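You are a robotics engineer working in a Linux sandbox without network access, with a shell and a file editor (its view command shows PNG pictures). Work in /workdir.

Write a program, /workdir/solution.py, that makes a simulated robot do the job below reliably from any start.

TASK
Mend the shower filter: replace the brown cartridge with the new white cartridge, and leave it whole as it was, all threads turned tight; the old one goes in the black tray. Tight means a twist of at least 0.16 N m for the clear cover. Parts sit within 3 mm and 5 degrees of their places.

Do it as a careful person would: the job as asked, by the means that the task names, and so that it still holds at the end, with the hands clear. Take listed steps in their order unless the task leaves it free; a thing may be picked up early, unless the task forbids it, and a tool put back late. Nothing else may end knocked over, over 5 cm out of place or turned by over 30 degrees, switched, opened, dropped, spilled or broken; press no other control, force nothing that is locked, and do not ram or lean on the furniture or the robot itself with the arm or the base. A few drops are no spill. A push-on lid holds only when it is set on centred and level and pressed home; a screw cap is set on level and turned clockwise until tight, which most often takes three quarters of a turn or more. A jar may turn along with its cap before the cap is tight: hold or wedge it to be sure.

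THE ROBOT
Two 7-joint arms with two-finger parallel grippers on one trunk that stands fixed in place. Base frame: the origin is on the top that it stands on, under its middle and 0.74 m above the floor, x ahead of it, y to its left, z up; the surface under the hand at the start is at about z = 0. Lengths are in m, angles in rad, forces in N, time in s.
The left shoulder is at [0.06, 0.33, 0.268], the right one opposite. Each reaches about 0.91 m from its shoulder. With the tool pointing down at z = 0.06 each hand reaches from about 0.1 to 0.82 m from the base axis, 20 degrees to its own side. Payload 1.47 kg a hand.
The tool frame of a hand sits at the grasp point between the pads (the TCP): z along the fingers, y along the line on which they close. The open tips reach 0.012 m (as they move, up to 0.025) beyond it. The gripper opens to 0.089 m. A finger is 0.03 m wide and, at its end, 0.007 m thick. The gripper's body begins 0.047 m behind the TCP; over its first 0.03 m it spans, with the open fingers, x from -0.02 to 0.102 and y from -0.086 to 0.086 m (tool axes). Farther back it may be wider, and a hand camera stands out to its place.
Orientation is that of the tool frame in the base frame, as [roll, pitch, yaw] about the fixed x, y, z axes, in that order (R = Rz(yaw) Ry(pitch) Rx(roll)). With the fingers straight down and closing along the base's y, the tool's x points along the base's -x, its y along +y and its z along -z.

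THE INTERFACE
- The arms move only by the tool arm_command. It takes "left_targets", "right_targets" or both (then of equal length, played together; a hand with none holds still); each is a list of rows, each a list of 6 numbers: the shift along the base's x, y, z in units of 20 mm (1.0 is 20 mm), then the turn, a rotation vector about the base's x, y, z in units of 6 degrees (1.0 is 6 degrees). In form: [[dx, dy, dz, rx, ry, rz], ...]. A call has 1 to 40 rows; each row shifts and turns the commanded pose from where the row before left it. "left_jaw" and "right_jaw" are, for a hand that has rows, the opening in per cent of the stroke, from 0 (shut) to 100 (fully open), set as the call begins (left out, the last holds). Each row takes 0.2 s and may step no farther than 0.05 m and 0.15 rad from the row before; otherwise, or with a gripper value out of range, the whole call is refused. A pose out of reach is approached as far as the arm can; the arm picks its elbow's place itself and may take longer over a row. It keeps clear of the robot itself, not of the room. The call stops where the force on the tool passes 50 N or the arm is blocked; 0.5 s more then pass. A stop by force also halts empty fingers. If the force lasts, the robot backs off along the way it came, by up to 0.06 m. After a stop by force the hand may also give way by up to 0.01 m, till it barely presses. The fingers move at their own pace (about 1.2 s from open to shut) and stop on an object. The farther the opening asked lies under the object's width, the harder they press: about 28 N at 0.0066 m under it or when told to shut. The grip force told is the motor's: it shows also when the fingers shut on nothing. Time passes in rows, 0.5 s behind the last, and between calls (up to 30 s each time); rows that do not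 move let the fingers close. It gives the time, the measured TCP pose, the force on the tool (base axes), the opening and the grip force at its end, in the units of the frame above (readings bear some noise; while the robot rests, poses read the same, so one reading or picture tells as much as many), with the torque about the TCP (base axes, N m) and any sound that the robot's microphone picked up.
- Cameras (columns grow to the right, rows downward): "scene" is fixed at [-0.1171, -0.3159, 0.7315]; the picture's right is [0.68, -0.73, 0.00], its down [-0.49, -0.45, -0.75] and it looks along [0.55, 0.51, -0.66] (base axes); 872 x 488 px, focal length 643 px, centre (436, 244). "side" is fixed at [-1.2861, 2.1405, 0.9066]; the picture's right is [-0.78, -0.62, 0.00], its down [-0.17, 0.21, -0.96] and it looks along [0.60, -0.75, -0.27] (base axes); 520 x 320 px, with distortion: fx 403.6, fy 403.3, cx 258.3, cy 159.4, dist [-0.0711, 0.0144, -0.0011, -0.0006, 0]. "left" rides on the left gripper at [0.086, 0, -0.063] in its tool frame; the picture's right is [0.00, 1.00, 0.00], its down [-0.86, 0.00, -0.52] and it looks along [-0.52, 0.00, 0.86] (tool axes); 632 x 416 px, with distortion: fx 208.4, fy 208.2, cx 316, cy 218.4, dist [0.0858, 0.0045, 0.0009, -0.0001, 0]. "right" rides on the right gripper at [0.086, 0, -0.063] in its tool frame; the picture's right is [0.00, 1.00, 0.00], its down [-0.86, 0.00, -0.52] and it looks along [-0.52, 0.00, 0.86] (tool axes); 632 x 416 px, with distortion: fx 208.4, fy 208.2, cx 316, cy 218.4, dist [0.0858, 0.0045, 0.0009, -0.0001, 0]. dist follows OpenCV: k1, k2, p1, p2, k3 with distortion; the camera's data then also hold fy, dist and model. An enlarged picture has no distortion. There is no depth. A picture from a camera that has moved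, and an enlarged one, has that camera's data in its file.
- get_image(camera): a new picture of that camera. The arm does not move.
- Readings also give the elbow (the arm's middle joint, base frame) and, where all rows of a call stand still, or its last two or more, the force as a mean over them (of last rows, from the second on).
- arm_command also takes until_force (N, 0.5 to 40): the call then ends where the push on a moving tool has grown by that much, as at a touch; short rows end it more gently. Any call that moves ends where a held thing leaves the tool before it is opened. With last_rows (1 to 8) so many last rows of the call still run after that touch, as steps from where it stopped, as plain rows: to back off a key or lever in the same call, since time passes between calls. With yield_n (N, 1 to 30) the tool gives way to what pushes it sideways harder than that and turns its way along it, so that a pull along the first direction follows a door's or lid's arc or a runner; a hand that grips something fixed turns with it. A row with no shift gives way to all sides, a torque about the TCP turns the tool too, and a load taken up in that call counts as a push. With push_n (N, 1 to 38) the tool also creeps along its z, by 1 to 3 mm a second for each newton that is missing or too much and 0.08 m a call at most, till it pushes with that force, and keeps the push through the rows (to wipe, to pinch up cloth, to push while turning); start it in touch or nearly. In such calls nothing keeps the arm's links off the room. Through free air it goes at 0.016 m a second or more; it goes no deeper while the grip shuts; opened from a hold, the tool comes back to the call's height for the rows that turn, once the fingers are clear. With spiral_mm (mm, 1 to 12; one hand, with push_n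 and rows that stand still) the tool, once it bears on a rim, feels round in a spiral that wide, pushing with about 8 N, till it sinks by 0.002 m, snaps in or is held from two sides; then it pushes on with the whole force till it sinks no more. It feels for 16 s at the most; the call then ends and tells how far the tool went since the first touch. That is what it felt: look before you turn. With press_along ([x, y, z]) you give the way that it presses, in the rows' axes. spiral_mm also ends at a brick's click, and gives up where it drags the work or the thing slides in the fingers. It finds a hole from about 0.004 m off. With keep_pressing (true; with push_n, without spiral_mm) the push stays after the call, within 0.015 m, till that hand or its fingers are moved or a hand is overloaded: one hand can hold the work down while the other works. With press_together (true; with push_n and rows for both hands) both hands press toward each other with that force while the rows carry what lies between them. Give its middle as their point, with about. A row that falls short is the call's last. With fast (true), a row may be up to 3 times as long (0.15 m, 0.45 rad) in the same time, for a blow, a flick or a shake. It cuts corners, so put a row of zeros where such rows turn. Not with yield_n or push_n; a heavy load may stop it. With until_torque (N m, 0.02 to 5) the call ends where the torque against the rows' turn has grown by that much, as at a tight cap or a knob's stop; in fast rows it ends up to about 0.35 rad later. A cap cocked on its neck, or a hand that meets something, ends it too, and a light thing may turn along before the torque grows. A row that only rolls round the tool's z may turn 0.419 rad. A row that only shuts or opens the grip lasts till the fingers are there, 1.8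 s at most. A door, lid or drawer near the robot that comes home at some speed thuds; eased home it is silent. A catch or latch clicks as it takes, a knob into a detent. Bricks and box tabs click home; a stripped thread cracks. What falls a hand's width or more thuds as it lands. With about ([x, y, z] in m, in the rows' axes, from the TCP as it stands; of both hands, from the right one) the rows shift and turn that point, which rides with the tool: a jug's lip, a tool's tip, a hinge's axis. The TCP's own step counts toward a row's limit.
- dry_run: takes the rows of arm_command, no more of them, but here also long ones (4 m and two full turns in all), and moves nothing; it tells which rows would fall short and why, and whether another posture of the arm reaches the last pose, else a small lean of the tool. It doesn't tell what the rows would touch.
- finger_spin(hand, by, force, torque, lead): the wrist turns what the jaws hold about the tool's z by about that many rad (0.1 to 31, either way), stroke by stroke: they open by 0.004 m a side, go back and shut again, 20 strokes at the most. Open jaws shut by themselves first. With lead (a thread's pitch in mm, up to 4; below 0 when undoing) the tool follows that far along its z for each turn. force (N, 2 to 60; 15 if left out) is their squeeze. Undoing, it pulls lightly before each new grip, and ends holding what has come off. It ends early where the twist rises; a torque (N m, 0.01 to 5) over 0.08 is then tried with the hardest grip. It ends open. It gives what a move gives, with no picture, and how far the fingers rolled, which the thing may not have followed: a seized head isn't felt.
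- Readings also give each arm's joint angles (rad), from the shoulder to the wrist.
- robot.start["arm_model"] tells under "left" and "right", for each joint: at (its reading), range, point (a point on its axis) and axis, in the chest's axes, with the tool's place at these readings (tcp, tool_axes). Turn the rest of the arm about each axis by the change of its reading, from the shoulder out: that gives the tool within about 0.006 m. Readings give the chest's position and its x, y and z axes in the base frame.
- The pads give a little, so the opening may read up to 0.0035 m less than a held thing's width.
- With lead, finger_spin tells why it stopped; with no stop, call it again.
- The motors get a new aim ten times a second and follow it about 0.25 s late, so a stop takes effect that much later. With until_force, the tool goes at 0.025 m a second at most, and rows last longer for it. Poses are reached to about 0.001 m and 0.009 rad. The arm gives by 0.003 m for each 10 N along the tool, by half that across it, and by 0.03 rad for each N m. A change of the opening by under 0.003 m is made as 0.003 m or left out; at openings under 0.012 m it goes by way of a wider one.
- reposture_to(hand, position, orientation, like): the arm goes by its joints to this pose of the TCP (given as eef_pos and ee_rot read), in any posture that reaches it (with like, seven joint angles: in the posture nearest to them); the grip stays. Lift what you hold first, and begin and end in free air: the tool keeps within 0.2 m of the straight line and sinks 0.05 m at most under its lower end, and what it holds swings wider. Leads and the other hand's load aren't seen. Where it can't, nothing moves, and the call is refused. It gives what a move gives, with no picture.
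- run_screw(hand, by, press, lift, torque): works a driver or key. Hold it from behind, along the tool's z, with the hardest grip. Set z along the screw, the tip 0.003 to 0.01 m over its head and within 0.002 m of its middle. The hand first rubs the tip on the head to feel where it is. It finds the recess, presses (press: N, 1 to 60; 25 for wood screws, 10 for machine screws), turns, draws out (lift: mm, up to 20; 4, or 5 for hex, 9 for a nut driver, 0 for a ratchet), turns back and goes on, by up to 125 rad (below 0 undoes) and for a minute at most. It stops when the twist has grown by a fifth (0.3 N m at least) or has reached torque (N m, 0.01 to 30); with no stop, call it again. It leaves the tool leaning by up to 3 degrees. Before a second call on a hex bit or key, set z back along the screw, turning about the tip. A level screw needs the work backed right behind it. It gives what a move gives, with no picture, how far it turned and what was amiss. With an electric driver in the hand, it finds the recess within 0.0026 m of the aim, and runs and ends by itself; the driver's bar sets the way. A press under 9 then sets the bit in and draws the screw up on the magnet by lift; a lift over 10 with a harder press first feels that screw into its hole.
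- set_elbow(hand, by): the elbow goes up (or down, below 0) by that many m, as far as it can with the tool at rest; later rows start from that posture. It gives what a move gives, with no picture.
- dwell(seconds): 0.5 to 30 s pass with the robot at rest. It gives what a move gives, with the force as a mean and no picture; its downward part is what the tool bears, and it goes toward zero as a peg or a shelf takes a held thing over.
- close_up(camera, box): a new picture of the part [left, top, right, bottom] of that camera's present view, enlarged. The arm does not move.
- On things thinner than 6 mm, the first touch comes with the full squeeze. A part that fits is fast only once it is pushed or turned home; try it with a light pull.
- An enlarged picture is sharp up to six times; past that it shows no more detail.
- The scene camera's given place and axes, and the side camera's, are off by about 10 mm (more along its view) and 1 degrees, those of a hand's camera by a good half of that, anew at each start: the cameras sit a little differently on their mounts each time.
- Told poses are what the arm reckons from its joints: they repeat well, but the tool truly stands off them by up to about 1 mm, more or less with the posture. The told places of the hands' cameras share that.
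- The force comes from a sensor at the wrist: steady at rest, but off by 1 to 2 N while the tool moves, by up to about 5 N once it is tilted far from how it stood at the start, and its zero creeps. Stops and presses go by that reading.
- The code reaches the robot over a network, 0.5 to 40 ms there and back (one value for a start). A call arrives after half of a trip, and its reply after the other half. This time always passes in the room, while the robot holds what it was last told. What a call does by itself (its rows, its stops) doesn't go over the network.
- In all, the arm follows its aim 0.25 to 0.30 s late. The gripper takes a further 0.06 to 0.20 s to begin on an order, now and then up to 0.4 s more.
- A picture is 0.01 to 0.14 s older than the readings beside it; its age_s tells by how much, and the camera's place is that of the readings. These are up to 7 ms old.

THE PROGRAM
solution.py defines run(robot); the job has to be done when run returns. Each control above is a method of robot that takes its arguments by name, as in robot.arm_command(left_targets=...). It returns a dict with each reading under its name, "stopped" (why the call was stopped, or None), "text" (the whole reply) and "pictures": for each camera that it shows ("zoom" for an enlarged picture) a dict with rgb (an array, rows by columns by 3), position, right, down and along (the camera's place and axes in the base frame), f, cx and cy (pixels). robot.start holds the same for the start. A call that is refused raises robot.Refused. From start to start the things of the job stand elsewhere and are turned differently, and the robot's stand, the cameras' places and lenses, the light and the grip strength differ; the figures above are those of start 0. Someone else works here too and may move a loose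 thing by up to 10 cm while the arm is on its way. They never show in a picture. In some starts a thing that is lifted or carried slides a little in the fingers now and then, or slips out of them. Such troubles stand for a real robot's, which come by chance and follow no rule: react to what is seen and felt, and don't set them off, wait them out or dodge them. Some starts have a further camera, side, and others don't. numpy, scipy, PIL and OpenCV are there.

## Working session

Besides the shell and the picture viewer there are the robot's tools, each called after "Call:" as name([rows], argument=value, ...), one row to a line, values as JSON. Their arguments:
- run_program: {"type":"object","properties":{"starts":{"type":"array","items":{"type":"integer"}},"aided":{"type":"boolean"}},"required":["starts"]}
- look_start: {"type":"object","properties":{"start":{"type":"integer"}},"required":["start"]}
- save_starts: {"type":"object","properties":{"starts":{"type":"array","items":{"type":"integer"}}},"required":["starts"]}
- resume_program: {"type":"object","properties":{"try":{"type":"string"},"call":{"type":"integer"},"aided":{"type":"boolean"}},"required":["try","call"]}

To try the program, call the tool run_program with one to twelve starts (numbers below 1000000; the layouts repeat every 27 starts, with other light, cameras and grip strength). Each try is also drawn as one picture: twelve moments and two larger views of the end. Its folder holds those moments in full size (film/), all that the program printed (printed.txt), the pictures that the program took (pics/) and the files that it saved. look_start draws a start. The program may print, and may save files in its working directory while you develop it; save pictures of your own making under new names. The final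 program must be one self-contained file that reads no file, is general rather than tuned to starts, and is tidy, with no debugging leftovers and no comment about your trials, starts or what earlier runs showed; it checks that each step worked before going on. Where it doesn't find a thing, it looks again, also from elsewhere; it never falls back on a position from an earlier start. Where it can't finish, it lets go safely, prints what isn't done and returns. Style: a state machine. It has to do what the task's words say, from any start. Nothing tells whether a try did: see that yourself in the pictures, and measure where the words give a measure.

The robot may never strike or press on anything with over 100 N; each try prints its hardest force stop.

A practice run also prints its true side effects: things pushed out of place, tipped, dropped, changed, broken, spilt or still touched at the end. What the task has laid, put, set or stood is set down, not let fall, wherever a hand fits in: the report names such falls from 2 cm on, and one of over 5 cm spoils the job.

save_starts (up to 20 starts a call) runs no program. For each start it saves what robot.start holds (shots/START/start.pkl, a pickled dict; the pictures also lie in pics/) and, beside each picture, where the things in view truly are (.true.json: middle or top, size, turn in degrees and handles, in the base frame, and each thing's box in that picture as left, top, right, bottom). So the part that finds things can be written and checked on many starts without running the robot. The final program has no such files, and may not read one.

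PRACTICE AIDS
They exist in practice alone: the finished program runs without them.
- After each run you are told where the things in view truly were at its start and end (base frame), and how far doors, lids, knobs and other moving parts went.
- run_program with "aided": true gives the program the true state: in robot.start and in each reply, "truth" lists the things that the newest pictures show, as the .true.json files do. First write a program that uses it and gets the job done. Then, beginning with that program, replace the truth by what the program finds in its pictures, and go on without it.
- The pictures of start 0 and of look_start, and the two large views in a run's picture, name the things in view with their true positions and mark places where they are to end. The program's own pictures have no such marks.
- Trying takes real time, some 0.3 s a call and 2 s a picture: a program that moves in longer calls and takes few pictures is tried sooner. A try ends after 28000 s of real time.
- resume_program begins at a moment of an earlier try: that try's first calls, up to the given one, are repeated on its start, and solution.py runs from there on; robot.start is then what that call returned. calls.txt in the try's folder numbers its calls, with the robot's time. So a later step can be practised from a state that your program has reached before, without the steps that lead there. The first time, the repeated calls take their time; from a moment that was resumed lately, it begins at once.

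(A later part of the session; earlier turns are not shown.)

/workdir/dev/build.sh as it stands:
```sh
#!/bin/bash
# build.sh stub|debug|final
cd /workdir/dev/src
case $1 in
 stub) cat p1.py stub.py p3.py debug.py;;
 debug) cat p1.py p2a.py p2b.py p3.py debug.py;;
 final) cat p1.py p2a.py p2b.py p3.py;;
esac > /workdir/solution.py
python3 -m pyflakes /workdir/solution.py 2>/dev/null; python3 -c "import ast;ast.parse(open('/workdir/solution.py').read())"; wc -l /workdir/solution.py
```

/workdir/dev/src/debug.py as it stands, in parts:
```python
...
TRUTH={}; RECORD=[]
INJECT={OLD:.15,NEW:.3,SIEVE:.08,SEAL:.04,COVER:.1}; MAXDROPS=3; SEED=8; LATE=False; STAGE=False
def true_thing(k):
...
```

```bash
cd /workdir/dev && cat h.sh; ./h.sh 055_start5482 "no proper grip" 1 14 8 | cut -c1-230; sed -i 's/MAXDROPS=3; SEED=8/MAXDROPS=2; SEED=9/' src/debug.py && ./build.sh debug
```

```text
#!/bin/bash
# h.sh RUN pattern nth before after [exclude]
f=/workdir/runs/$1/log.txt; n=$(grep -n -E "$2" $f | sed -n "$3p" | cut -d: -f1)
sed -n "$((n-$4)),$((n+$5))p" $f | sed 's/  */ /g; s/\[ /[/g; s/ \]/]/g; s/\/glide//; s/\/rest//; s/ t [0-9.]* / /; s/ q \[[^]]*\]//; s/: the force on the tool changed//; s/.stopped.: //; s/[a-z_]*\/\([a-z_]*\/[a-z_]*\) /\1 /' | grep -v -E "${6:-close_up|get_image|V sift}" | cut -c1-150
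 #300 touch_top/rise r [0.5535 -0.0825 0.1311] F [-0.1 0.1 0.1] Mz 0.01 w 0.018 0.1 
 #301 touch_top/feel r [0.5536 -0.0829 0.1269] F [-0.6 -0.1 0.7] Mz 0.01 w 0.018 0.0 {'row 5 ()'}
 #302 touch_top/feel r [0.5538 -0.0828 0.1269] F [-0.2 0. 0.4] Mz 0.02 w 0.018 0.1 {'row 3 ()'}
 #303 touch_top/rise r [0.5538 -0.0827 0.1748] F [0. 0. -0.1] Mz 0.01 w 0.018 0.1 
STATE pick cover right cpu 64
 #304 approach/travel/swing r [0.4192 -0.0805 0.1719] F [-0.3 0.3 1.2] Mz 0.02 w 0.018 0.1 {'unlike': array([-0.12, -0. , 0.12, 0. , 0.01, -0. , -0.])
 #305 spread/jaw r [0.4198 -0.0806 0.1718] F [-0.1 0.3 0.1] Mz 0.01 w 0.0805 0.1 
 T red seal [0.555, -0.083, 0.097] -108.0 0
 V sight fit 0.81 cover e[-0.7 0.5 -0.5] tilt 0/0 
 #308 grasp/feel r [0.4202 -0.0805 0.0626] F [0. 0.4 -0.5] Mz 0.03 w 0.0805 0.0 
 #309 grip/jaw r [0.42 -0.0806 0.0631] F [-0.2 0. 0.3] Mz 0.01 w 0.0 20.3 
pick: the right hand has no proper grip on the cover
STATE recover cover right cpu 65
 #310 back_off/jaw r [0.42 -0.0806 0.063] F [-0.2 0. 0.2] Mz 0.01 w 0.018 0.0 
 #311 back_off/rise r [0.4197 -0.0806 0.1746] F [-0.1 0. 0.] Mz 0.01 w 0.018 0.2 
STATE pick cover right cpu 65
 #312 approach/travel/swing r [0.4197 -0.0807 0.1716] F [0.2 0.3 0.2] Mz 0.01 w 0.018 0.1 
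 #313 spread/jaw r [0.4199 -0.0809 0.1715] F [0. 0.2 0.2] Mz 0.01 w 0.0805 0.1 
 T clear cover [0.468, -0.058, 0.043] -85.0 0
2074 /workdir/solution.py
```

Call:
run_program(starts=[5510,5511,5512,5513,5514,5515,5516,5517,5518,5519,5520,5521], aided=true)

```text
start 5510: the program ran to its end; ended at 695 s after 493 calls; force stops 0; side effects: none; picture: runs/056_start5510/film.png
truly, at the start (base frame, m): shower filter body middle [0.346, 0.134, 0.024], turned -95.0 degrees; white cartridge middle [0.241, 0.279, 0.054], turned -90.0 degrees; steel sieve middle [0.346, 0.134, 0.087], turned -95.0 degrees; red seal middle [0.346, 0.134, 0.097], turned -95.0 degrees; clear cover middle [0.346, 0.134, 0.078], turned -95.0 degrees; brown cartridge middle [0.346, 0.134, 0.061], turned -95.0 degrees; black tray top [0.212, -0.059, 0.005], turned -76.0 degrees; shower filter leaflet middle [0.537, 0.023, 0.133], turned -85.0 degrees; spares tray middle [0.271, 0.324, 0.008], turned -90.0 degrees; black tray middle [0.212, -0.059, 0.011], turned -76.0 degrees; toy boat middle [0.2, 0.65, 0.018], turned -20.0 degrees
truly, at the end (base frame, m): shower filter body middle [0.361, 0.13, 0.024], turned -41.0 degrees; white cartridge middle [0.361, 0.13, 0.061], turned 84.0 degrees; steel sieve middle [0.36, 0.13, 0.087], turned -28.0 degrees; red seal middle [0.361, 0.129, 0.097], turned 19.0 degrees; clear cover middle [0.361, 0.13, 0.078], turned 12.0 degrees; brown cartridge middle [0.209, -0.057, 0.054], turned -165.0 degrees; black tray top [0.212, -0.059, 0.005], turned -76.0 degrees; spares tray middle [0.271, 0.324, 0.008], turned -90.0 degrees; toy boat middle [0.2, 0.65, 0.018], turned -20.0 degrees
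INJECTED drop seal park/set_down/feel/glide [0.4358 0.332  0.1497]
park: the seal slipped from the fingers
INJECTED drop sieve park/set_down/feel/glide [ 0.3751 -0.0683  0.1498]
park: the sieve slipped from the fingers
Done: the cartridge is replaced and the cover tightened with at least 0.22 N m.
SUMMARY calls 493 pictures 138 setbacks {('PARK', 'seal'): 1, ('PARK', 'sieve'): 1} cpu 78

start 5511: the program ran to its end; ended at 857 s after 684 calls; force stops 0; side effects: none; picture: runs/056_start5511/film.png
truly, at the start (base frame, m): shower filter body middle [0.223, 0.12, 0.024], turned -95.0 degrees; white cartridge middle [0.234, 0.265, 0.054], turned -94.0 degrees; steel sieve middle [0.223, 0.12, 0.087], turned -95.0 degrees; red seal middle [0.223, 0.12, 0.097], turned -95.0 degrees; clear cover middle [0.223, 0.12, 0.078], turned -95.0 degrees; brown cartridge middle [0.223, 0.12, 0.061], turned -95.0 degrees; black tray top [0.257, -0.085, 0.005], turned -95.0 degrees; shower filter leaflet middle [0.552, 0.143, 0.133], turned -101.0 degrees; spares tray middle [0.267, 0.309, 0.008], turned -94.0 degrees; black tray middle [0.257, -0.085, 0.011], turned -95.0 degrees; folding card middle [0.537, 0.89, 0.132], turned -90.0 degrees
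truly, at the end (base frame, m): shower filter body middle [0.232, 0.114, 0.024], turned -64.0 degrees; white cartridge middle [0.233, 0.113, 0.061], turned -137.0 degrees; steel sieve middle [0.233, 0.113, 0.087], turned 107.0 degrees; red seal middle [0.233, 0.113, 0.097], turned 107.0 degrees; clear cover middle [0.232, 0.114, 0.078], turned -36.0 degrees; brown cartridge middle [0.261, -0.085, 0.054], turned 130.0 degrees; black tray top [0.257, -0.085, 0.005], turned -95.0 degrees; spares tray middle [0.267, 0.309, 0.008], turned -94.0 degrees; toy boat middle [0.2, 0.65, 0.018], turned -20.0 degrees
INJECTED drop sieve park/set_down/feel/glide [0.3274 0.1547 0.1503]
park: the sieve slipped from the fingers
INJECTED drop white cartridge fit/settle/glide [0.2112 0.1347 0.1501]
fit: the white cartridge slipped from the fingers
Done: the cartridge is replaced and the cover tightened with at least 0.25 N m.
SUMMARY calls 684 pictures 315 setbacks {('PARK', 'sieve'): 1, ('FIT', 'white cartridge'): 1} cpu 165

start 5512: the program ran to its end; ended at 789 s after 556 calls; force stops 0; side effects: none; picture: runs/056_start5512/film.png
truly, at the start (base frame, m): shower filter body middle [0.296, 0.112, 0.024], turned -69.0 degrees; white cartridge middle [0.246, 0.266, 0.054], turned -87.0 degrees; steel sieve middle [0.296, 0.112, 0.087], turned -69.0 degrees; clear cover middle [0.296, 0.112, 0.078], turned -69.0 degrees; brown cartridge middle [0.296, 0.112, 0.061], turned -69.0 degrees; black tray top [0.231, -0.105, 0.005], turned -77.0 degrees; shower filter leaflet middle [0.548, 0.14, 0.133], turned -100.0 degrees; black tray middle [0.231, -0.105, 0.011], turned -77.0 degrees; spares tray middle [0.274, 0.312, 0.008], turned -87.0 degrees
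truly, at the end (base frame, m): shower filter body middle [0.306, 0.105, 0.024], turned -151.0 degrees; white cartridge middle [0.307, 0.105, 0.061], turned -178.0 degrees; steel sieve middle [0.307, 0.105, 0.087], turned -160.0 degrees; red seal middle [0.307, 0.104, 0.097], turned 74.0 degrees; clear cover middle [0.306, 0.105, 0.078], turned -47.0 degrees; brown cartridge middle [0.229, -0.106, 0.054], turned 94.0 degrees; black tray top [0.231, -0.105, 0.005], turned -77.0 degrees; spares tray middle [0.274, 0.312, 0.008], turned -87.0 degrees; toy boat middle [0.2, 0.65, 0.018], turned -20.0 degrees
INJECTED drop cover park/travel/swing [0.3    0.1083 0.1506]
park: the cover slipped from the fingers
INJECTED drop seal park/set_down/feel/glide [0.1783 0.1311 0.1506]
park: the seal slipped from the fingers
Done: the cartridge is replaced and the cover tightened with at least 0.22 N m.
SUMMARY calls 556 pictures 177 setbacks {('PARK', 'cover'): 1, ('PARK', 'seal'): 1} cpu 116

start 5513: the program ran to its end; ended at 652 s after 421 calls; force stops 0; side effects: none; picture: runs/056_start5513/film.png
truly, at the start (base frame, m): shower filter body middle [0.2, 0.045, 0.024], turned -119.0 degrees; white cartridge middle [0.29, 0.189, 0.054], turned -84.0 degrees; steel sieve middle [0.2, 0.045, 0.087], turned -119.0 degrees; red seal middle [0.2, 0.045, 0.097], turned -119.0 degrees; clear cover middle [0.2, 0.045, 0.078], turned -119.0 degrees; brown cartridge middle [0.2, 0.045, 0.061], turned -119.0 degrees; black tray top [0.305, -0.107, 0.005], turned -89.0 degrees; shower filter leaflet middle [0.595, 0.005, 0.133], turned -83.0 degrees; spares tray middle [0.315, 0.237, 0.008], turned -84.0 degrees; black tray middle [0.305, -0.107,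 0.011], turned -89.0 degrees
truly, at the end (base frame, m): shower filter body middle [0.201, 0.041, 0.024], turned -99.0 degrees; white cartridge middle [0.201, 0.041, 0.061], turned -136.0 degrees; steel sieve middle [0.202, 0.041, 0.087], turned 128.0 degrees; red seal middle [0.201, 0.041, 0.097], turned 47.0 degrees; clear cover middle [0.201, 0.041, 0.078], turned -103.0 degrees; brown cartridge middle [0.304, -0.11, 0.054], turned 59.0 degrees; black tray top [0.305, -0.107, 0.005], turned -89.0 degrees; toy boat middle [0.25, 0.6, 0.018], turned -20.0 degrees; spares tray middle [0.315, 0.237, 0.008], turned -84.0 degrees
Done: the cartridge is replaced and the cover tightened with at least 0.26 N m.
SUMMARY calls 421 pictures 85 setbacks {} cpu 52

start 5514: the program ran to its end; ended at 804 s after 590 calls; force stops 0; side effects: none; picture: runs/056_start5514/film.png
truly, at the start (base frame, m): shower filter body middle [0.31, 0.095, 0.024], turned -74.0 degrees; white cartridge middle [0.243, 0.267, 0.054], turned -86.0 degrees; steel sieve middle [0.31, 0.095, 0.087], turned -74.0 degrees; clear cover middle [0.31, 0.095, 0.078], turned -74.0 degrees; brown cartridge middle [0.31, 0.095, 0.061], turned -74.0 degrees; black tray top [0.26, -0.075, 0.005], turned -62.0 degrees; shower filter leaflet middle [0.538, 0.122, 0.133], turned -85.0 degrees; black tray middle [0.26, -0.075, 0.011], turned -62.0 degrees; spares tray middle [0.27, 0.314, 0.008], turned -86.0 degrees
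truly, at the end (base frame, m): shower filter body middle [0.316, 0.09, 0.024], turned -52.0 degrees; white cartridge middle [0.316, 0.09, 0.061], turned 66.0 degrees; steel sieve middle [0.316, 0.089, 0.087], turned 175.0 degrees; red seal middle [0.316, 0.089, 0.097], turned -71.0 degrees; clear cover middle [0.316, 0.09, 0.078], turned 29.0 degrees; brown cartridge middle [0.264, -0.077, 0.054], turned -13.0 degrees; black tray top [0.26, -0.075, 0.005], turned -62.0 degrees; spares tray middle [0.27, 0.314, 0.008], turned -86.0 degrees; toy boat middle [0.2, 0.65, 0.018], turned -20.0 degrees
INJECTED drop seal pull/withdraw/jaw/rest [0.3157 0.0912 0.1515]
park: the seal slipped from the fingers
INJECTED drop brown cartridge pull/withdraw/stand_by/look_from/travel/swing [0.3168 0.0896 0.1482]
discard: the brown cartridge slipped from the fingers
Done: the cartridge is replaced and the cover tightened with at least 0.21 N m.
SUMMARY calls 590 pictures 205 setbacks {('PARK', 'seal'): 1, ('DISCARD', 'brown cartridge'): 1} cpu 113

start 5515: the program ran to its end; ended at 854 s after 624 calls; force stops 1, the hardest at 50 N; side effects: none; picture: runs/056_start5515/film.png
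truly, at the start (base frame, m): shower filter body middle [0.297, 0.176, 0.024], turned -47.0 degrees; white cartridge middle [0.284, 0.332, 0.054], turned -94.0 degrees; steel sieve middle [0.297, 0.176, 0.087], turned -47.0 degrees; red seal middle [0.297, 0.176, 0.097], turned -47.0 degrees; clear cover middle [0.297, 0.176, 0.078], turned -47.0 degrees; brown cartridge middle [0.297, 0.176, 0.061], turned -47.0 degrees; black tray top [0.281, -0.075, 0.005], turned -99.0 degrees; shower filter leaflet middle [0.598, 0.169, 0.133], turned -83.0 degrees; spares tray middle [0.317, 0.375, 0.008], turned -94.0 degrees; black tray middle [0.281, -0.075, 0.011], turned -99.0 degrees; toy boat middle [0.25, 0.7, 0.018], turned -20.0 degrees
truly, at the end (base frame, m): shower filter body middle [0.303, 0.166, 0.024], turned -89.0 degrees; white cartridge middle [0.303, 0.166, 0.061], turned -168.0 degrees; steel sieve middle [0.303, 0.166, 0.087], turned -138.0 degrees; red seal middle [0.303, 0.165, 0.097], turned -106.0 degrees; clear cover middle [0.303, 0.166, 0.078], turned 35.0 degrees; brown cartridge middle [0.277, -0.075, 0.054], turned 130.0 degrees; black tray top [0.281, -0.075, 0.005], turned -99.0 degrees; spares tray middle [0.317, 0.375, 0.008], turned -94.0 degrees; toy boat middle [0.25, 0.7, 0.018], turned -20.0 degrees
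INJECTED drop cover park/travel/swing [0.3008 0.172  0.1497]
park: the cover slipped from the fingers
INJECTED drop brown cartridge pull/withdraw/glide [0.2993 0.1707 0.1498]
discard: the brown cartridge slipped from the fingers
Done: the cartridge is replaced and the cover tightened with at least 0.26 N m.
SUMMARY calls 624 pictures 223 setbacks {('PARK', 'cover'): 1, ('DISCARD', 'brown cartridge'): 1} cpu 151

start 5516: the program ran to its end; ended at 842 s after 629 calls; force stops 1, the hardest at 50 N; side effects: none; picture: runs/056_start5516/film.png
truly, at the start (base frame, m): shower filter body middle [0.381, 0.186, 0.024], turned -139.0 degrees; white cartridge middle [0.287, 0.337, 0.054], turned -95.0 degrees; steel sieve middle [0.381, 0.186, 0.087], turned -139.0 degrees; red seal middle [0.381, 0.186, 0.097], turned -139.0 degrees; clear cover middle [0.381, 0.186, 0.078], turned -139.0 degrees; brown cartridge middle [0.381, 0.186, 0.061], turned -139.0 degrees; black tray top [0.28, -0.059, 0.005], turned -107.0 degrees; shower filter leaflet middle [0.593, 0.181, 0.133], turned -101.0 degrees; black tray middle [0.28, -0.059, 0.011], turned -107.0 degrees; spares tray middle [0.321, 0.379, 0.008], turned -95.0 degrees; toy boat middle [0.25, 0.7, 0.018], turned -20.0 degrees
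truly, at the end (base frame, m): shower filter body middle [0.382, 0.176, 0.024], turned 142.0 degrees; white cartridge middle [0.381, 0.176, 0.061], turned 26.0 degrees; steel sieve middle [0.381, 0.175, 0.087], turned -19.0 degrees; red seal middle [0.381, 0.175, 0.097], turned 169.0 degrees; clear cover middle [0.382, 0.176, 0.078], turned -101.0 degrees; brown cartridge middle [0.28, -0.058, 0.054], turned 61.0 degrees; black tray top [0.28, -0.059, 0.005], turned -107.0 degrees; spares tray middle [0.321, 0.379, 0.008], turned -95.0 degrees; toy boat middle [0.25, 0.7, 0.018], turned -20.0 degrees
INJECTED drop cover unscrew/lift/rise/glide [0.3811 0.1853 0.1155]
unscrew: the cover slipped from the fingers
INJECTED drop seal pull/withdraw/jaw/rest [0.3805 0.1832 0.1475]
park: the seal slipped from the fingers
Done: the cartridge is replaced and the cover tightened with at least 0.21 N m.
SUMMARY calls 629 pictures 216 setbacks {('UNSCREW', 'cover'): 1, ('PARK', 'seal'): 1} cpu 125

start 5517: the program ran to its end; ended at 907 s after 636 calls; force stops 0; side effects: none; picture: runs/056_start5517/film.png
truly, at the start (base frame, m): shower filter body middle [0.202, 0.124, 0.024], turned -124.0 degrees; white cartridge middle [0.292, 0.332, 0.054], turned -94.0 degrees; steel sieve middle [0.202, 0.123, 0.087], turned -124.0 degrees; red seal middle [0.202, 0.123, 0.097], turned -124.0 degrees; clear cover middle [0.202, 0.123, 0.078], turned -124.0 degrees; brown cartridge middle [0.202, 0.123, 0.061], turned -124.0 degrees; black tray top [0.301, -0.06, 0.005], turned -109.0 degrees; black tray middle [0.301, -0.06, 0.011], turned -109.0 degrees; shower filter leaflet middle [0.57, 0.201, 0.133], turned -88.0 degrees; spares tray middle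 [0.324, 0.375, 0.008], turned -94.0 degrees; toy boat middle [0.25, 0.7, 0.018], turned -20.0 degrees
truly, at the end (base frame, m): shower filter body middle [0.202, 0.124, 0.024], turned 178.0 degrees; white cartridge middle [0.203, 0.123, 0.061], turned 75.0 degrees; steel sieve middle [0.202, 0.123, 0.087], turned 98.0 degrees; red seal middle [0.202, 0.123, 0.097], turned -32.0 degrees; clear cover middle [0.202, 0.124, 0.078], turned 141.0 degrees; brown cartridge middle [0.3, -0.056, 0.054], turned 71.0 degrees; black tray top [0.301, -0.06, 0.005], turned -109.0 degrees; spares tray middle [0.324, 0.375, 0.008], turned -94.0 degrees; toy boat middle [0.25, 0.7, 0.018], turned -20.0 degrees
INJECTED drop cover park/set_down/settle/glide [0.3629 0.1755 0.1495]
park: the cover slipped from the fingers
INJECTED drop white cartridge fit/settle/glide [0.191  0.1438 0.1507]
fit: the white cartridge slipped from the fingers
Done: the cartridge is replaced and the cover tightened with at least 0.17 N m.
SUMMARY calls 636 pictures 229 setbacks {('PARK', 'cover'): 1, ('FIT', 'white cartridge'): 1} cpu 146

start 5518: the program ran to its end; ended at 961 s after 719 calls; force stops 0; side effects: filter old was dropped, not set down; picture: runs/056_start5518/film.png
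truly, at the start (base frame, m): shower filter body middle [0.523, 0.03, 0.024], turned 107.0 degrees; white cartridge middle [0.467, -0.136, 0.054], turned 84.0 degrees; steel sieve middle [0.523, 0.03, 0.087], turned 107.0 degrees; red seal middle [0.523, 0.03, 0.097], turned 107.0 degrees; clear cover middle [0.523, 0.03, 0.078], turned 107.0 degrees; brown cartridge middle [0.523, 0.03, 0.061], turned 107.0 degrees; black tray top [0.508, 0.252, 0.005], turned 65.0 degrees; spares tray middle [0.432, -0.177, 0.008], turned 84.0 degrees; black tray middle [0.508, 0.252, 0.011], turned 65.0 degrees; shower filter leaflet middle [0.185, 0.022, 0.133], turned 89.0 degrees; toy boat middle [0.5, -0.5, 0.018], turned 160.0 degrees
truly, at the end (base frame, m): shower filter body middle [0.53, 0.035, 0.024], turned 61.0 degrees; white cartridge middle [0.53, 0.034, 0.061], turned -74.0 degrees; steel sieve middle [0.531, 0.034, 0.087], turned 62.0 degrees; red seal middle [0.53, 0.034, 0.097], turned 108.0 degrees; clear cover middle [0.53, 0.035, 0.078], turned 81.0 degrees; brown cartridge middle [0.508, 0.25, 0.054], turned 1.0 degrees; black tray top [0.508, 0.252, 0.005], turned 65.0 degrees; toy boat middle [0.5, -0.5, 0.018], turned 160.0 degrees; folding card middle [0.163, -0.74, 0.132], turned 90.0 degrees
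INJECTED drop brown cartridge discard/set_down/feel/glide [0.5091 0.2484 0.1497]
discard: the brown cartridge slipped from the fingers
INJECTED drop white cartridge fit/settle/glide [0.5111 0.0524 0.1502]
fit: the white cartridge slipped from the fingers
Done: the cartridge is replaced and the cover tightened with at least 0.20 N m.
SUMMARY calls 719 pictures 241 setbacks {('DISCARD', 'brown cartridge'): 1, ('FIT', 'white cartridge'): 1} cpu 133

start 5519: the program ran to its end; ended at 743 s after 565 calls; force stops 0; side effects: none; picture: runs/056_start5519/film.png
truly, at the start (base frame, m): shower filter body middle [0.3, 0.172, 0.024], turned -38.0 degrees; white cartridge middle [0.285, 0.331, 0.054], turned -89.0 degrees; steel sieve middle [0.3, 0.172, 0.087], turned -38.0 degrees; red seal middle [0.3, 0.172, 0.097], turned -38.0 degrees; clear cover middle [0.3, 0.172, 0.078], turned -38.0 degrees; brown cartridge middle [0.3, 0.172, 0.061], turned -38.0 degrees; black tray top [0.33, -0.074, 0.005], turned -108.0 degrees; black tray middle [0.33, -0.074, 0.011], turned -108.0 degrees; shower filter leaflet middle [0.582, 0.179, 0.133], turned -85.0 degrees; spares tray middle [0.314, 0.376, 0.008], turned -89.0 degrees; toy boat middle [0.25, 0.7, 0.018], turned -20.0 degrees
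truly, at the end (base frame, m): shower filter body middle [0.314, 0.165, 0.024], turned 19.0 degrees; white cartridge middle [0.313, 0.164, 0.061], turned -160.0 degrees; steel sieve middle [0.313, 0.164, 0.087], turned -24.0 degrees; red seal middle [0.313, 0.163, 0.097], turned 12.0 degrees; clear cover middle [0.314, 0.165, 0.078], turned 88.0 degrees; brown cartridge middle [0.329, -0.074, 0.054], turned -123.0 degrees; black tray top [0.33, -0.074, 0.005], turned -108.0 degrees; spares tray middle [0.314, 0.376, 0.008], turned -89.0 degrees; toy boat middle [0.25, 0.7, 0.018], turned -20.0 degrees
INJECTED drop seal pull/withdraw/glide [0.3094 0.1702 0.1515]
park: the seal slipped from the fingers
INJECTED drop sieve park/set_down/feel/glide [0.4104 0.2103 0.1501]
park: the sieve slipped from the fingers
Done: the cartridge is replaced and the cover tightened with at least 0.22 N m.
SUMMARY calls 565 pictures 201 setbacks {('PARK', 'seal'): 1, ('PARK', 'sieve'): 1} cpu 91

start 5520: the program ran to its end; ended at 865 s after 652 calls; force stops 0; side effects: none; picture: runs/056_start5520/film.png
truly, at the start (base frame, m): shower filter body middle [0.413, 0.141, 0.024], turned -94.0 degrees; white cartridge middle [0.29, 0.309, 0.054], turned -89.0 degrees; steel sieve middle [0.413, 0.141, 0.087], turned -94.0 degrees; red seal middle [0.413, 0.141, 0.097], turned -94.0 degrees; clear cover middle [0.413, 0.141, 0.078], turned -94.0 degrees; brown cartridge middle [0.413, 0.141, 0.061], turned -94.0 degrees; black tray top [0.346, -0.064, 0.005], turned -63.0 degrees; shower filter leaflet middle [0.583, 0.084, 0.133], turned -86.0 degrees; spares tray middle [0.319, 0.355, 0.008], turned -89.0 degrees; black tray middle [0.346, -0.064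, 0.011], turned -63.0 degrees
truly, at the end (base frame, m): shower filter body middle [0.42, 0.138, 0.024], turned -154.0 degrees; white cartridge middle [0.42, 0.138, 0.061], turned 65.0 degrees; steel sieve middle [0.421, 0.138, 0.087], turned 125.0 degrees; red seal middle [0.421, 0.138, 0.097], turned 155.0 degrees; clear cover middle [0.42, 0.138, 0.078], turned -86.0 degrees; brown cartridge middle [0.344, -0.062, 0.054], turned -171.0 degrees; black tray top [0.346, -0.064, 0.005], turned -63.0 degrees; spares tray middle [0.319, 0.355, 0.008], turned -89.0 degrees; toy boat middle [0.25, 0.7, 0.018], turned -20.0 degrees
unscrew: the cover slipped from the fingers
INJECTED drop sieve park/set_down/feel/glide [0.2394 0.02   0.1502]
park: the sieve slipped from the fingers
INJECTED drop brown cartridge pull/withdraw/jaw/rest [0.4193 0.1427 0.1484]
discard: the brown cartridge slipped from the fingers
Done: the cartridge is replaced and the cover tightened with at least 0.26 N m.
SUMMARY calls 652 pictures 248 setbacks {('UNSCREW', 'cover'): 1, ('PARK', 'sieve'): 1, ('DISCARD', 'brown cartridge'): 1} cpu 160

start 5521: the program ran to its end; ended at 902 s after 648 calls; force stops 0; side effects: none; picture: runs/056_start5521/film.png
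truly, at the start (base frame, m): shower filter body middle [0.396, 0.09, 0.024], turned -64.0 degrees; white cartridge middle [0.3, 0.225, 0.054], turned -90.0 degrees; steel sieve middle [0.396, 0.09, 0.087], turned -64.0 degrees; red seal middle [0.396, 0.09, 0.097], turned -64.0 degrees; clear cover middle [0.396, 0.09, 0.078], turned -64.0 degrees; brown cartridge middle [0.396, 0.09, 0.061], turned -64.0 degrees; black tray top [0.309, -0.078, 0.005], turned -109.0 degrees; toy boat middle [0.25, 0.6, 0.018], turned -20.0 degrees; yellow t-shirt middle [0.12, 0.784, 0.028], its own corners (two of the hem, then the upper outer ends) [[0.057, 0.802, 0.002], [0.086, 0.715, 0.002], [0.116, 0.688, 0.001], [0.076, 0.866, 0.001]], the middle of its top edge [0.22, 0.763, 0.002], 20% lying open; black tray middle [0.309, -0.078, 0.011], turned -109.0 degrees; shower filter leaflet middle [0.589, 0.076, 0.133], turned -90.0 degrees; folding card middle [0.587, 0.84, 0.132], turned -90.0 degrees
truly, at the end (base frame, m): shower filter body middle [0.409, 0.085, 0.024], turned -83.0 degrees; white cartridge middle [0.409, 0.085, 0.061], turned -128.0 degrees; steel sieve middle [0.41, 0.085, 0.087], turned -42.0 degrees; red seal middle [0.41, 0.084, 0.097], turned -136.0 degrees; clear cover middle [0.409, 0.085, 0.078], turned -42.0 degrees; brown cartridge middle [0.31, -0.078, 0.054], turned -131.0 degrees; black tray top [0.309, -0.078, 0.005], turned -109.0 degrees; toy boat middle [0.25, 0.6, 0.018], turned -20.0 degrees; spares tray middle [0.33, 0.27, 0.008], turned -90.0 degrees
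INJECTED drop cover unscrew/lift/rise/glide [0.4034 0.0858 0.1153]
unscrew: the cover slipped from the fingers
INJECTED drop seal pull/withdraw/glide [0.4025 0.0859 0.1492]
park: the seal slipped from the fingers
pick: the left hand has no proper grip on the sieve
Done: the cartridge is replaced and the cover tightened with at least 0.22 N m.
SUMMARY calls 648 pictures 220 setbacks {('UNSCREW', 'cover'): 1, ('PARK', 'seal'): 1, ('PICK', 'sieve'): 1} cpu 144
```

```bash
cd /workdir/dev && cp -r src src_v4 && sed -n 1,300p src/p1.py
```

```text
"""Replace the cartridge of a shower filter with a two-armed robot.

The filter is a stack: body, cartridge (push fit), sieve (loose), seal (push
fit) and a screwed cover.  One hand, the worker, handles the parts from above;
the other, the helper, holds the filter down while the push fits are pulled.
Things are found by matching their outlines in the hand cameras' pictures.
The job itself is the state machine in class Job.
"""
from collections import Counter
from contextlib import suppress
from copy import copy
from dataclasses import dataclass, field
from enum import Enum, auto
from functools import cached_property
from itertools import chain, product, takewhile

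import cv2
import numpy as np
from scipy.spatial.transform import Rotation

X, Y, Z = np.eye(3)
DEG = np.pi / 180


class Stuck(Exception):
    """A step cannot be carried out."""


class NoWay(Stuck):
    """An arm has no clear posture or path for a move."""


class Lost(Stuck):
    """A thing is not where it was last known to be."""

    def __init__(self, thing, how):
        super().__init__(f"the {thing.kind} {how}")
        self.thing = thing


# ---------------------------------------------------------------- geometry

def turn(axis, angle):
    """Rotation matrices about a unit axis, one for each angle."""
    cross = np.cross(np.eye(3), axis)
    angle = np.asarray(angle, float)[..., None, None]
    return np.eye(3) + np.sin(angle) * cross + (1 - np.cos(angle)) * (cross @ cross)


def apply(rotation, vector):
    return (rotation @ np.asarray(vector)[..., None])[..., 0]


def inverse(rotation):
    return np.swapaxes(rotation, -1, -2)


def dot(a, b):
    return np.einsum("...i,...i", a, b)


def norm(vector):
    return np.sqrt(dot(vector, vector))


def unit(vector):
    return vector / np.maximum(norm(vector), 1e-12)[..., None]


def wrap(angle):
    return (angle + np.pi) % (2 * np.pi) - np.pi


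def bearing(vector):
    return np.arctan2(vector[1], vector[0])


def at_height(point, z):
    return np.array([point[0], point[1], z])


def hand_axes(heading, lean=0.0):
    """Tool axes with the fingers down, leaning toward where the camera looks."""
    return turn(Z, heading) @ turn(Y, -lean) @ np.diag([-1.0, 1.0, -1.0])


def tip_reach(opening):
    """How far the finger tips stand beyond the TCP; they swing on 55 mm links."""
    return np.sqrt(0.055 ** 2 - ((opening - 0.017) / 2) ** 2) - 0.0296


# ------------------------------------------------------------------ things

@dataclass(frozen=True)
class Part:
    radius: float
    height: float
    seat: float        # height of its underside in the whole filter
    mouth: float       # height at which it meets the part that takes it
    grip_at: float     # height of the finger tips over its underside
    grip_width: float


OLD, NEW, SIEVE, SEAL, COVER = "brown cartridge", "white cartridge", "sieve", "seal", "cover"
BODY, SCRAP, SPARES, LEAFLET = "filter", "black tray", "spares tray", "leaflet"
PARTS = {
    OLD: Part(0.020, 0.097, 0.012, 0.047, 0.076, 0.0115),
    NEW: Part(0.020, 0.097, 0.012, 0.047, 0.046, 0.040),
    SIEVE: Part(0.020, 0.010, 0.082, 0.109, 0.0015, 0.040),
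    SEAL: Part(0.0135, 0.010, 0.092, 0.109, 0.0015, 0.027),
    COVER: Part(0.029, 0.085, 0.035, 0.109, 0.042, 0.058),
}
TRAYS = {SCRAP: (0.065, 0.080, 0.022), SPARES: (0.105, 0.1125, 0.016)}  # half sides, height
TRAY_FLOOR, TRAY_WALL = 0.005, 0.008
DRUM, STEM = 0.070, 0.006  # height of a cartridge without its stem, and the stem's radius
SHEET_HALF, SHEET_FOOT, SHEET_TOP = 0.21, np.array([0, -0.0965, 0.002]), np.array([0, 0.045, 0.265])


@dataclass
class Thing:
    kind: str
    foot: np.ndarray  # the middle of its underside
    axes: np.ndarray = field(default_factory=lambda: np.eye(3))

    @property
    def middle(self):
        return self.foot + self.axes[:, 2] * (PARTS[self.kind].height / 2 if self.kind in PARTS else 0)

    @property
    def tilt(self):
        return np.arccos(np.clip(self.axes[2, 2], -1, 1))

    @property
    def pointing(self):
        """The bearing toward which it is tilted."""
        return bearing(self.axes[:, 2])

    @property
    def fallen(self):
        return self.tilt > 25 * DEG

    @property
    def bottom(self):
        """The height of this part's lowest point."""
        part = PARTS[self.kind]
        return self.middle[2] - part.height / 2 * abs(np.cos(self.tilt)) - part.radius * np.sin(self.tilt)

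    @property
    def top(self):
        return 2 * self.middle[2] - self.bottom

    def axis_at(self, z):
        return self.foot + self.axes[:, 2] * (z - self.foot[2]) / self.axes[2, 2]

    def moved(self, shift, rotation=np.eye(3), about=0.0):
        return Thing(self.kind, rotation @ (self.foot - about) + about + shift, rotation @ self.axes)

    def flipped(self):
        return self.moved(0, turn(self.axes[:, 0], np.pi), self.middle)

    def covers(self, points, inset=0.0):
        """Whether points lie over this tray."""
        return (np.abs((points - self.foot) @ self.axes)[..., :2] + inset < TRAYS[self.kind][:2]).all(-1)

    def corners(self):
        """Points round what the thing stands on."""
        a, b = TRAYS.get(self.kind, (SHEET_HALF, -SHEET_FOOT[1]) if self.kind == LEAFLET else (0.02, 0.02))[:2]
        return [self.foot + self.axes @ (x, y, 0) for x, y in product((-a, a), (-b, b))]

    def solids(self):
        """Boxes (three half sizes) and cylinders (two), with middle and axes."""
        square = np.eye(3)
        if self.kind in PARTS:
            part = PARTS[self.kind]
            sizes = [(part.radius, DRUM), (STEM, part.height)] if self.kind in (OLD, NEW) else [(part.radius, part.height)]
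            return [((radius, height / 2), Z * height / 2, square) for radius, height in sizes]
        if self.kind == BODY:
            return [((0.029, 0.0235), Z * 0.0235, square), ((0.049, 0.013, 0.016), Z * 0.016, square)]
        if self.kind in TRAYS:
            a, b, h = TRAYS[self.kind]
            w = TRAY_WALL / 2
            return ([((a, b, TRAY_FLOOR), np.zeros(3), square)]
                    + [((w, b, h), X * s * (a - w), square) for s in (-1, 1)]
                    + [((a, w, h), Y * s * (b - w), square) for s in (-1, 1)])
        slope = SHEET_TOP - SHEET_FOOT
        return [((SHEET_HALF, norm(slope) / 2, 0.006), SHEET_FOOT + slope / 2,
                 turn(X, np.arctan2(slope[2], slope[1]))),
                ((SHEET_HALF, 0.05, 0.15), Y * 0.045, square)]

    def distance(self, points):
        """Signed distance of points from the thing's surface."""
        local = (points - self.foot) @ self.axes
        nearest = np.inf
        for half, middle, axes in self.solids():
            p = np.abs((local - middle) @ axes)
            if len(half) == 2:
                p = np.stack([norm(p[..., :2]), p[..., 2]], -1)
            out = p - half
            nearest = np.minimum(nearest, norm(np.maximum(out, 0)) + np.minimum(out.max(-1), 0))
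        return nearest


# -------------------------------------------------------------------- arms

STROKE = 0.0888
GIVE = 0.0003  # m per N along the tool
# Balls that cover the right arm with all joints at zero: link, x, y, z from the shoulder, radius.
LINK_BALLS = np.array([
    (0, 0, 0, -.22, .06), (0, 0, 0, -.16, .055), (0, 0, 0, -.11, .055),
    (1, 0, 0, -.06, .055), (1, 0, 0, 0, .057), (1, 0, .045, 0, .052), (2, 0, .085, 0, .052),
    (2, 0, .09, .055, .05), (2, 0, .085, .11, .052), (2, 0, .045, .11, .052), (2, 0, 0, .115, .06),
    (3, 0, 0, .18, .06), (3, .03, .03, .24, .055), (3, .0525, .025, .293, .055),
    (3, .0525, -.03, .293, .055), (4, .0525, -.07, .293, .058), (4, .015, -.08, .35, .05),
    (4, -.025, -.07, .41, .055), (4, -.025, -.01, .41, .055), (4, -.025, 0, .46, .05),
    (5, -.025, 0, .51, .05), (5, -.025, -.05, .57, .045), (5, -.025, -.062, .6355, .048),
    (6, -.025, -.02, .6355, .047), (6, -.025, .028, .6355, .047), (6, -.065, .018, .6355, .047),
    (6, -.101, 0, .625, .043), (6, -.101, 0, .668, .042)])
# Balls that cover the gripper's body, the box on its back and the camera, in tool axes.
HAND_BALLS = np.array([
    (0, 0, -.172, .044), (0, .012, -.13, .038), (0, -.012, -.13, .038),
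    (0, .022, -.095, .033), (0, -.022, -.095, .033),
    (0, .03, -.066, .025), (0, 0, -.066, .025), (0, -.03, -.066, .025),
    (-.042, .007, -.093, .018), (-.042, -.007, -.093, .018), (-.042, 0, -.11, .02),
    (.06, 0, -.11, .013), (.094, 0, -.083, .021)])
MAST_BALLS = np.array([(.01, 0, .03, .06)] + [(.02 - .27 * z, 0, z, .04) for z in np.arange(.08, .7, .05)])


class Arm:
    """Kinematics, readings and plain moves of one arm."""

    def __init__(self, robot, side, readings):
        self.robot, self.side, self.readings = robot, side, readings
        model = robot.start["arm_model"][side]
        chest = np.array(robot.start["chest position"])
        self.limits = np.array(model["range"])
        self.pivots, self.spindles = np.array(model["point"]) + chest, unit(np.array(model["axis"]))
        frames = self.frames(-np.array(model["at"]))
        self.pivots = np.array([r @ p + t for (r, t), p in zip(frames, self.pivots)])
        self.spindles = np.round([r @ a for (r, _), a in zip(frames, self.spindles)])
        rotation, shift = frames[7]
        self.zero_tcp = rotation @ (model["tcp"] + chest) + shift
        self.zero_axes = np.round(rotation @ np.array(model["tool_axes"]).T)
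        self.shoulder = self.pivots[0]
        self.sense = self.spindles[0, 2]  # the arms are mirror images
        self.outward = np.sign(self.shoulder[1])
        self.load = None          # the held part, as a Thing in tool axes
        self.tare = np.zeros(2)   # push and twist on the wrist just before the last grip
        self.mount = np.zeros(6)  # correction of the camera's told place and axes
        self.calibrated = False

    # Kinematics, each for any array of postures.

    def frames(self, q):
        rotation, shift = turn(Z, 0 * q[..., 0]), 0 * q[..., :3]
        frames = [(rotation, shift)]
        for i, (pivot, spindle) in enumerate(zip(self.pivots, self.spindles)):
            step = turn(spindle, q[..., i])
            shift = shift + apply(rotation, pivot - step @ pivot)
            rotation = rotation @ step
            frames.append((rotation, shift))
        return frames

    def pose_at(self, q):
        rotation, shift = self.frames(q)[7]
        return rotation @ self.zero_tcp + shift, rotation @ self.zero_axes

    def postures(self, tcp, axes, roll):
        """The four postures that give a tool pose with the last joint at roll; NaN for none."""
        upper, fore = self.pivots[3] - self.shoulder, self.pivots[5] - self.pivots[3]
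        wrist = axes @ self.zero_axes.T @ turn(Z, -self.sense * roll)
        span = tcp - wrist @ (self.zero_tcp - self.pivots[5]) - self.shoulder
        with np.errstate(invalid="ignore", divide="ignore"):
            bend = np.arccos((norm(span) ** 2 - upper @ upper - fore @ fore) / (2 * norm(upper) * norm(fore)))
            q4 = bend + np.arctan2(upper[0], upper[2]) - np.arctan2(fore[0], fore[2])
            chord, line, hinge = unit(upper + turn(Y, q4) @ fore), unit(span), wrist[..., 1]
            slant = q4 - np.arctan2(chord[..., 0], chord[..., 2])
            along = (hinge * line).sum(-1)
            across = hinge - along[..., None] * line
            cosine = (-along / np.tan(slant) / norm(across))[..., None]
            sine = np.sqrt(1 - cosine ** 2)
        flat = np.stack([chord, np.cross(Y, chord), np.broadcast_to(Y, chord.shape)], -2)
        found = []
        for elbow, flip in product((-1, 1), repeat=2):
            normal = cosine * unit(across) + elbow * sine * np.cross(line, unit(across))
            ball = np.stack([line, normal, np.cross(line, normal)], -1) @ flat
            rest = inverse(ball @ turn(Y, q4)) @ wrist
            found.append(np.stack([
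                self.sense * np.arctan2(flip * ball[..., 1, 2], flip * ball[..., 0, 2]),
                flip * np.arccos(np.clip(ball[..., 2, 2], -1, 1)),
                self.sense * np.arctan2(flip * ball[..., 2, 1], -flip * ball[..., 2, 0]),
                q4,
                self.sense * np.arctan2(-rest[..., 0, 1], rest[..., 1, 1]),
                np.arctan2(-rest[..., 2, 0], rest[..., 2, 2]),
                np.broadcast_to(wrap(roll), q4.shape)], -1))
        return np.array(found)

    def easy_roll(self, tcp, axes):
        """The last joint's angle that turns the wrist toward the shoulder."""
        back = apply(self.zero_axes @ inverse(axes), self.shoulder - tcp)
        return -self.sense * np.arctan2(back[..., 1], back[..., 0])
```

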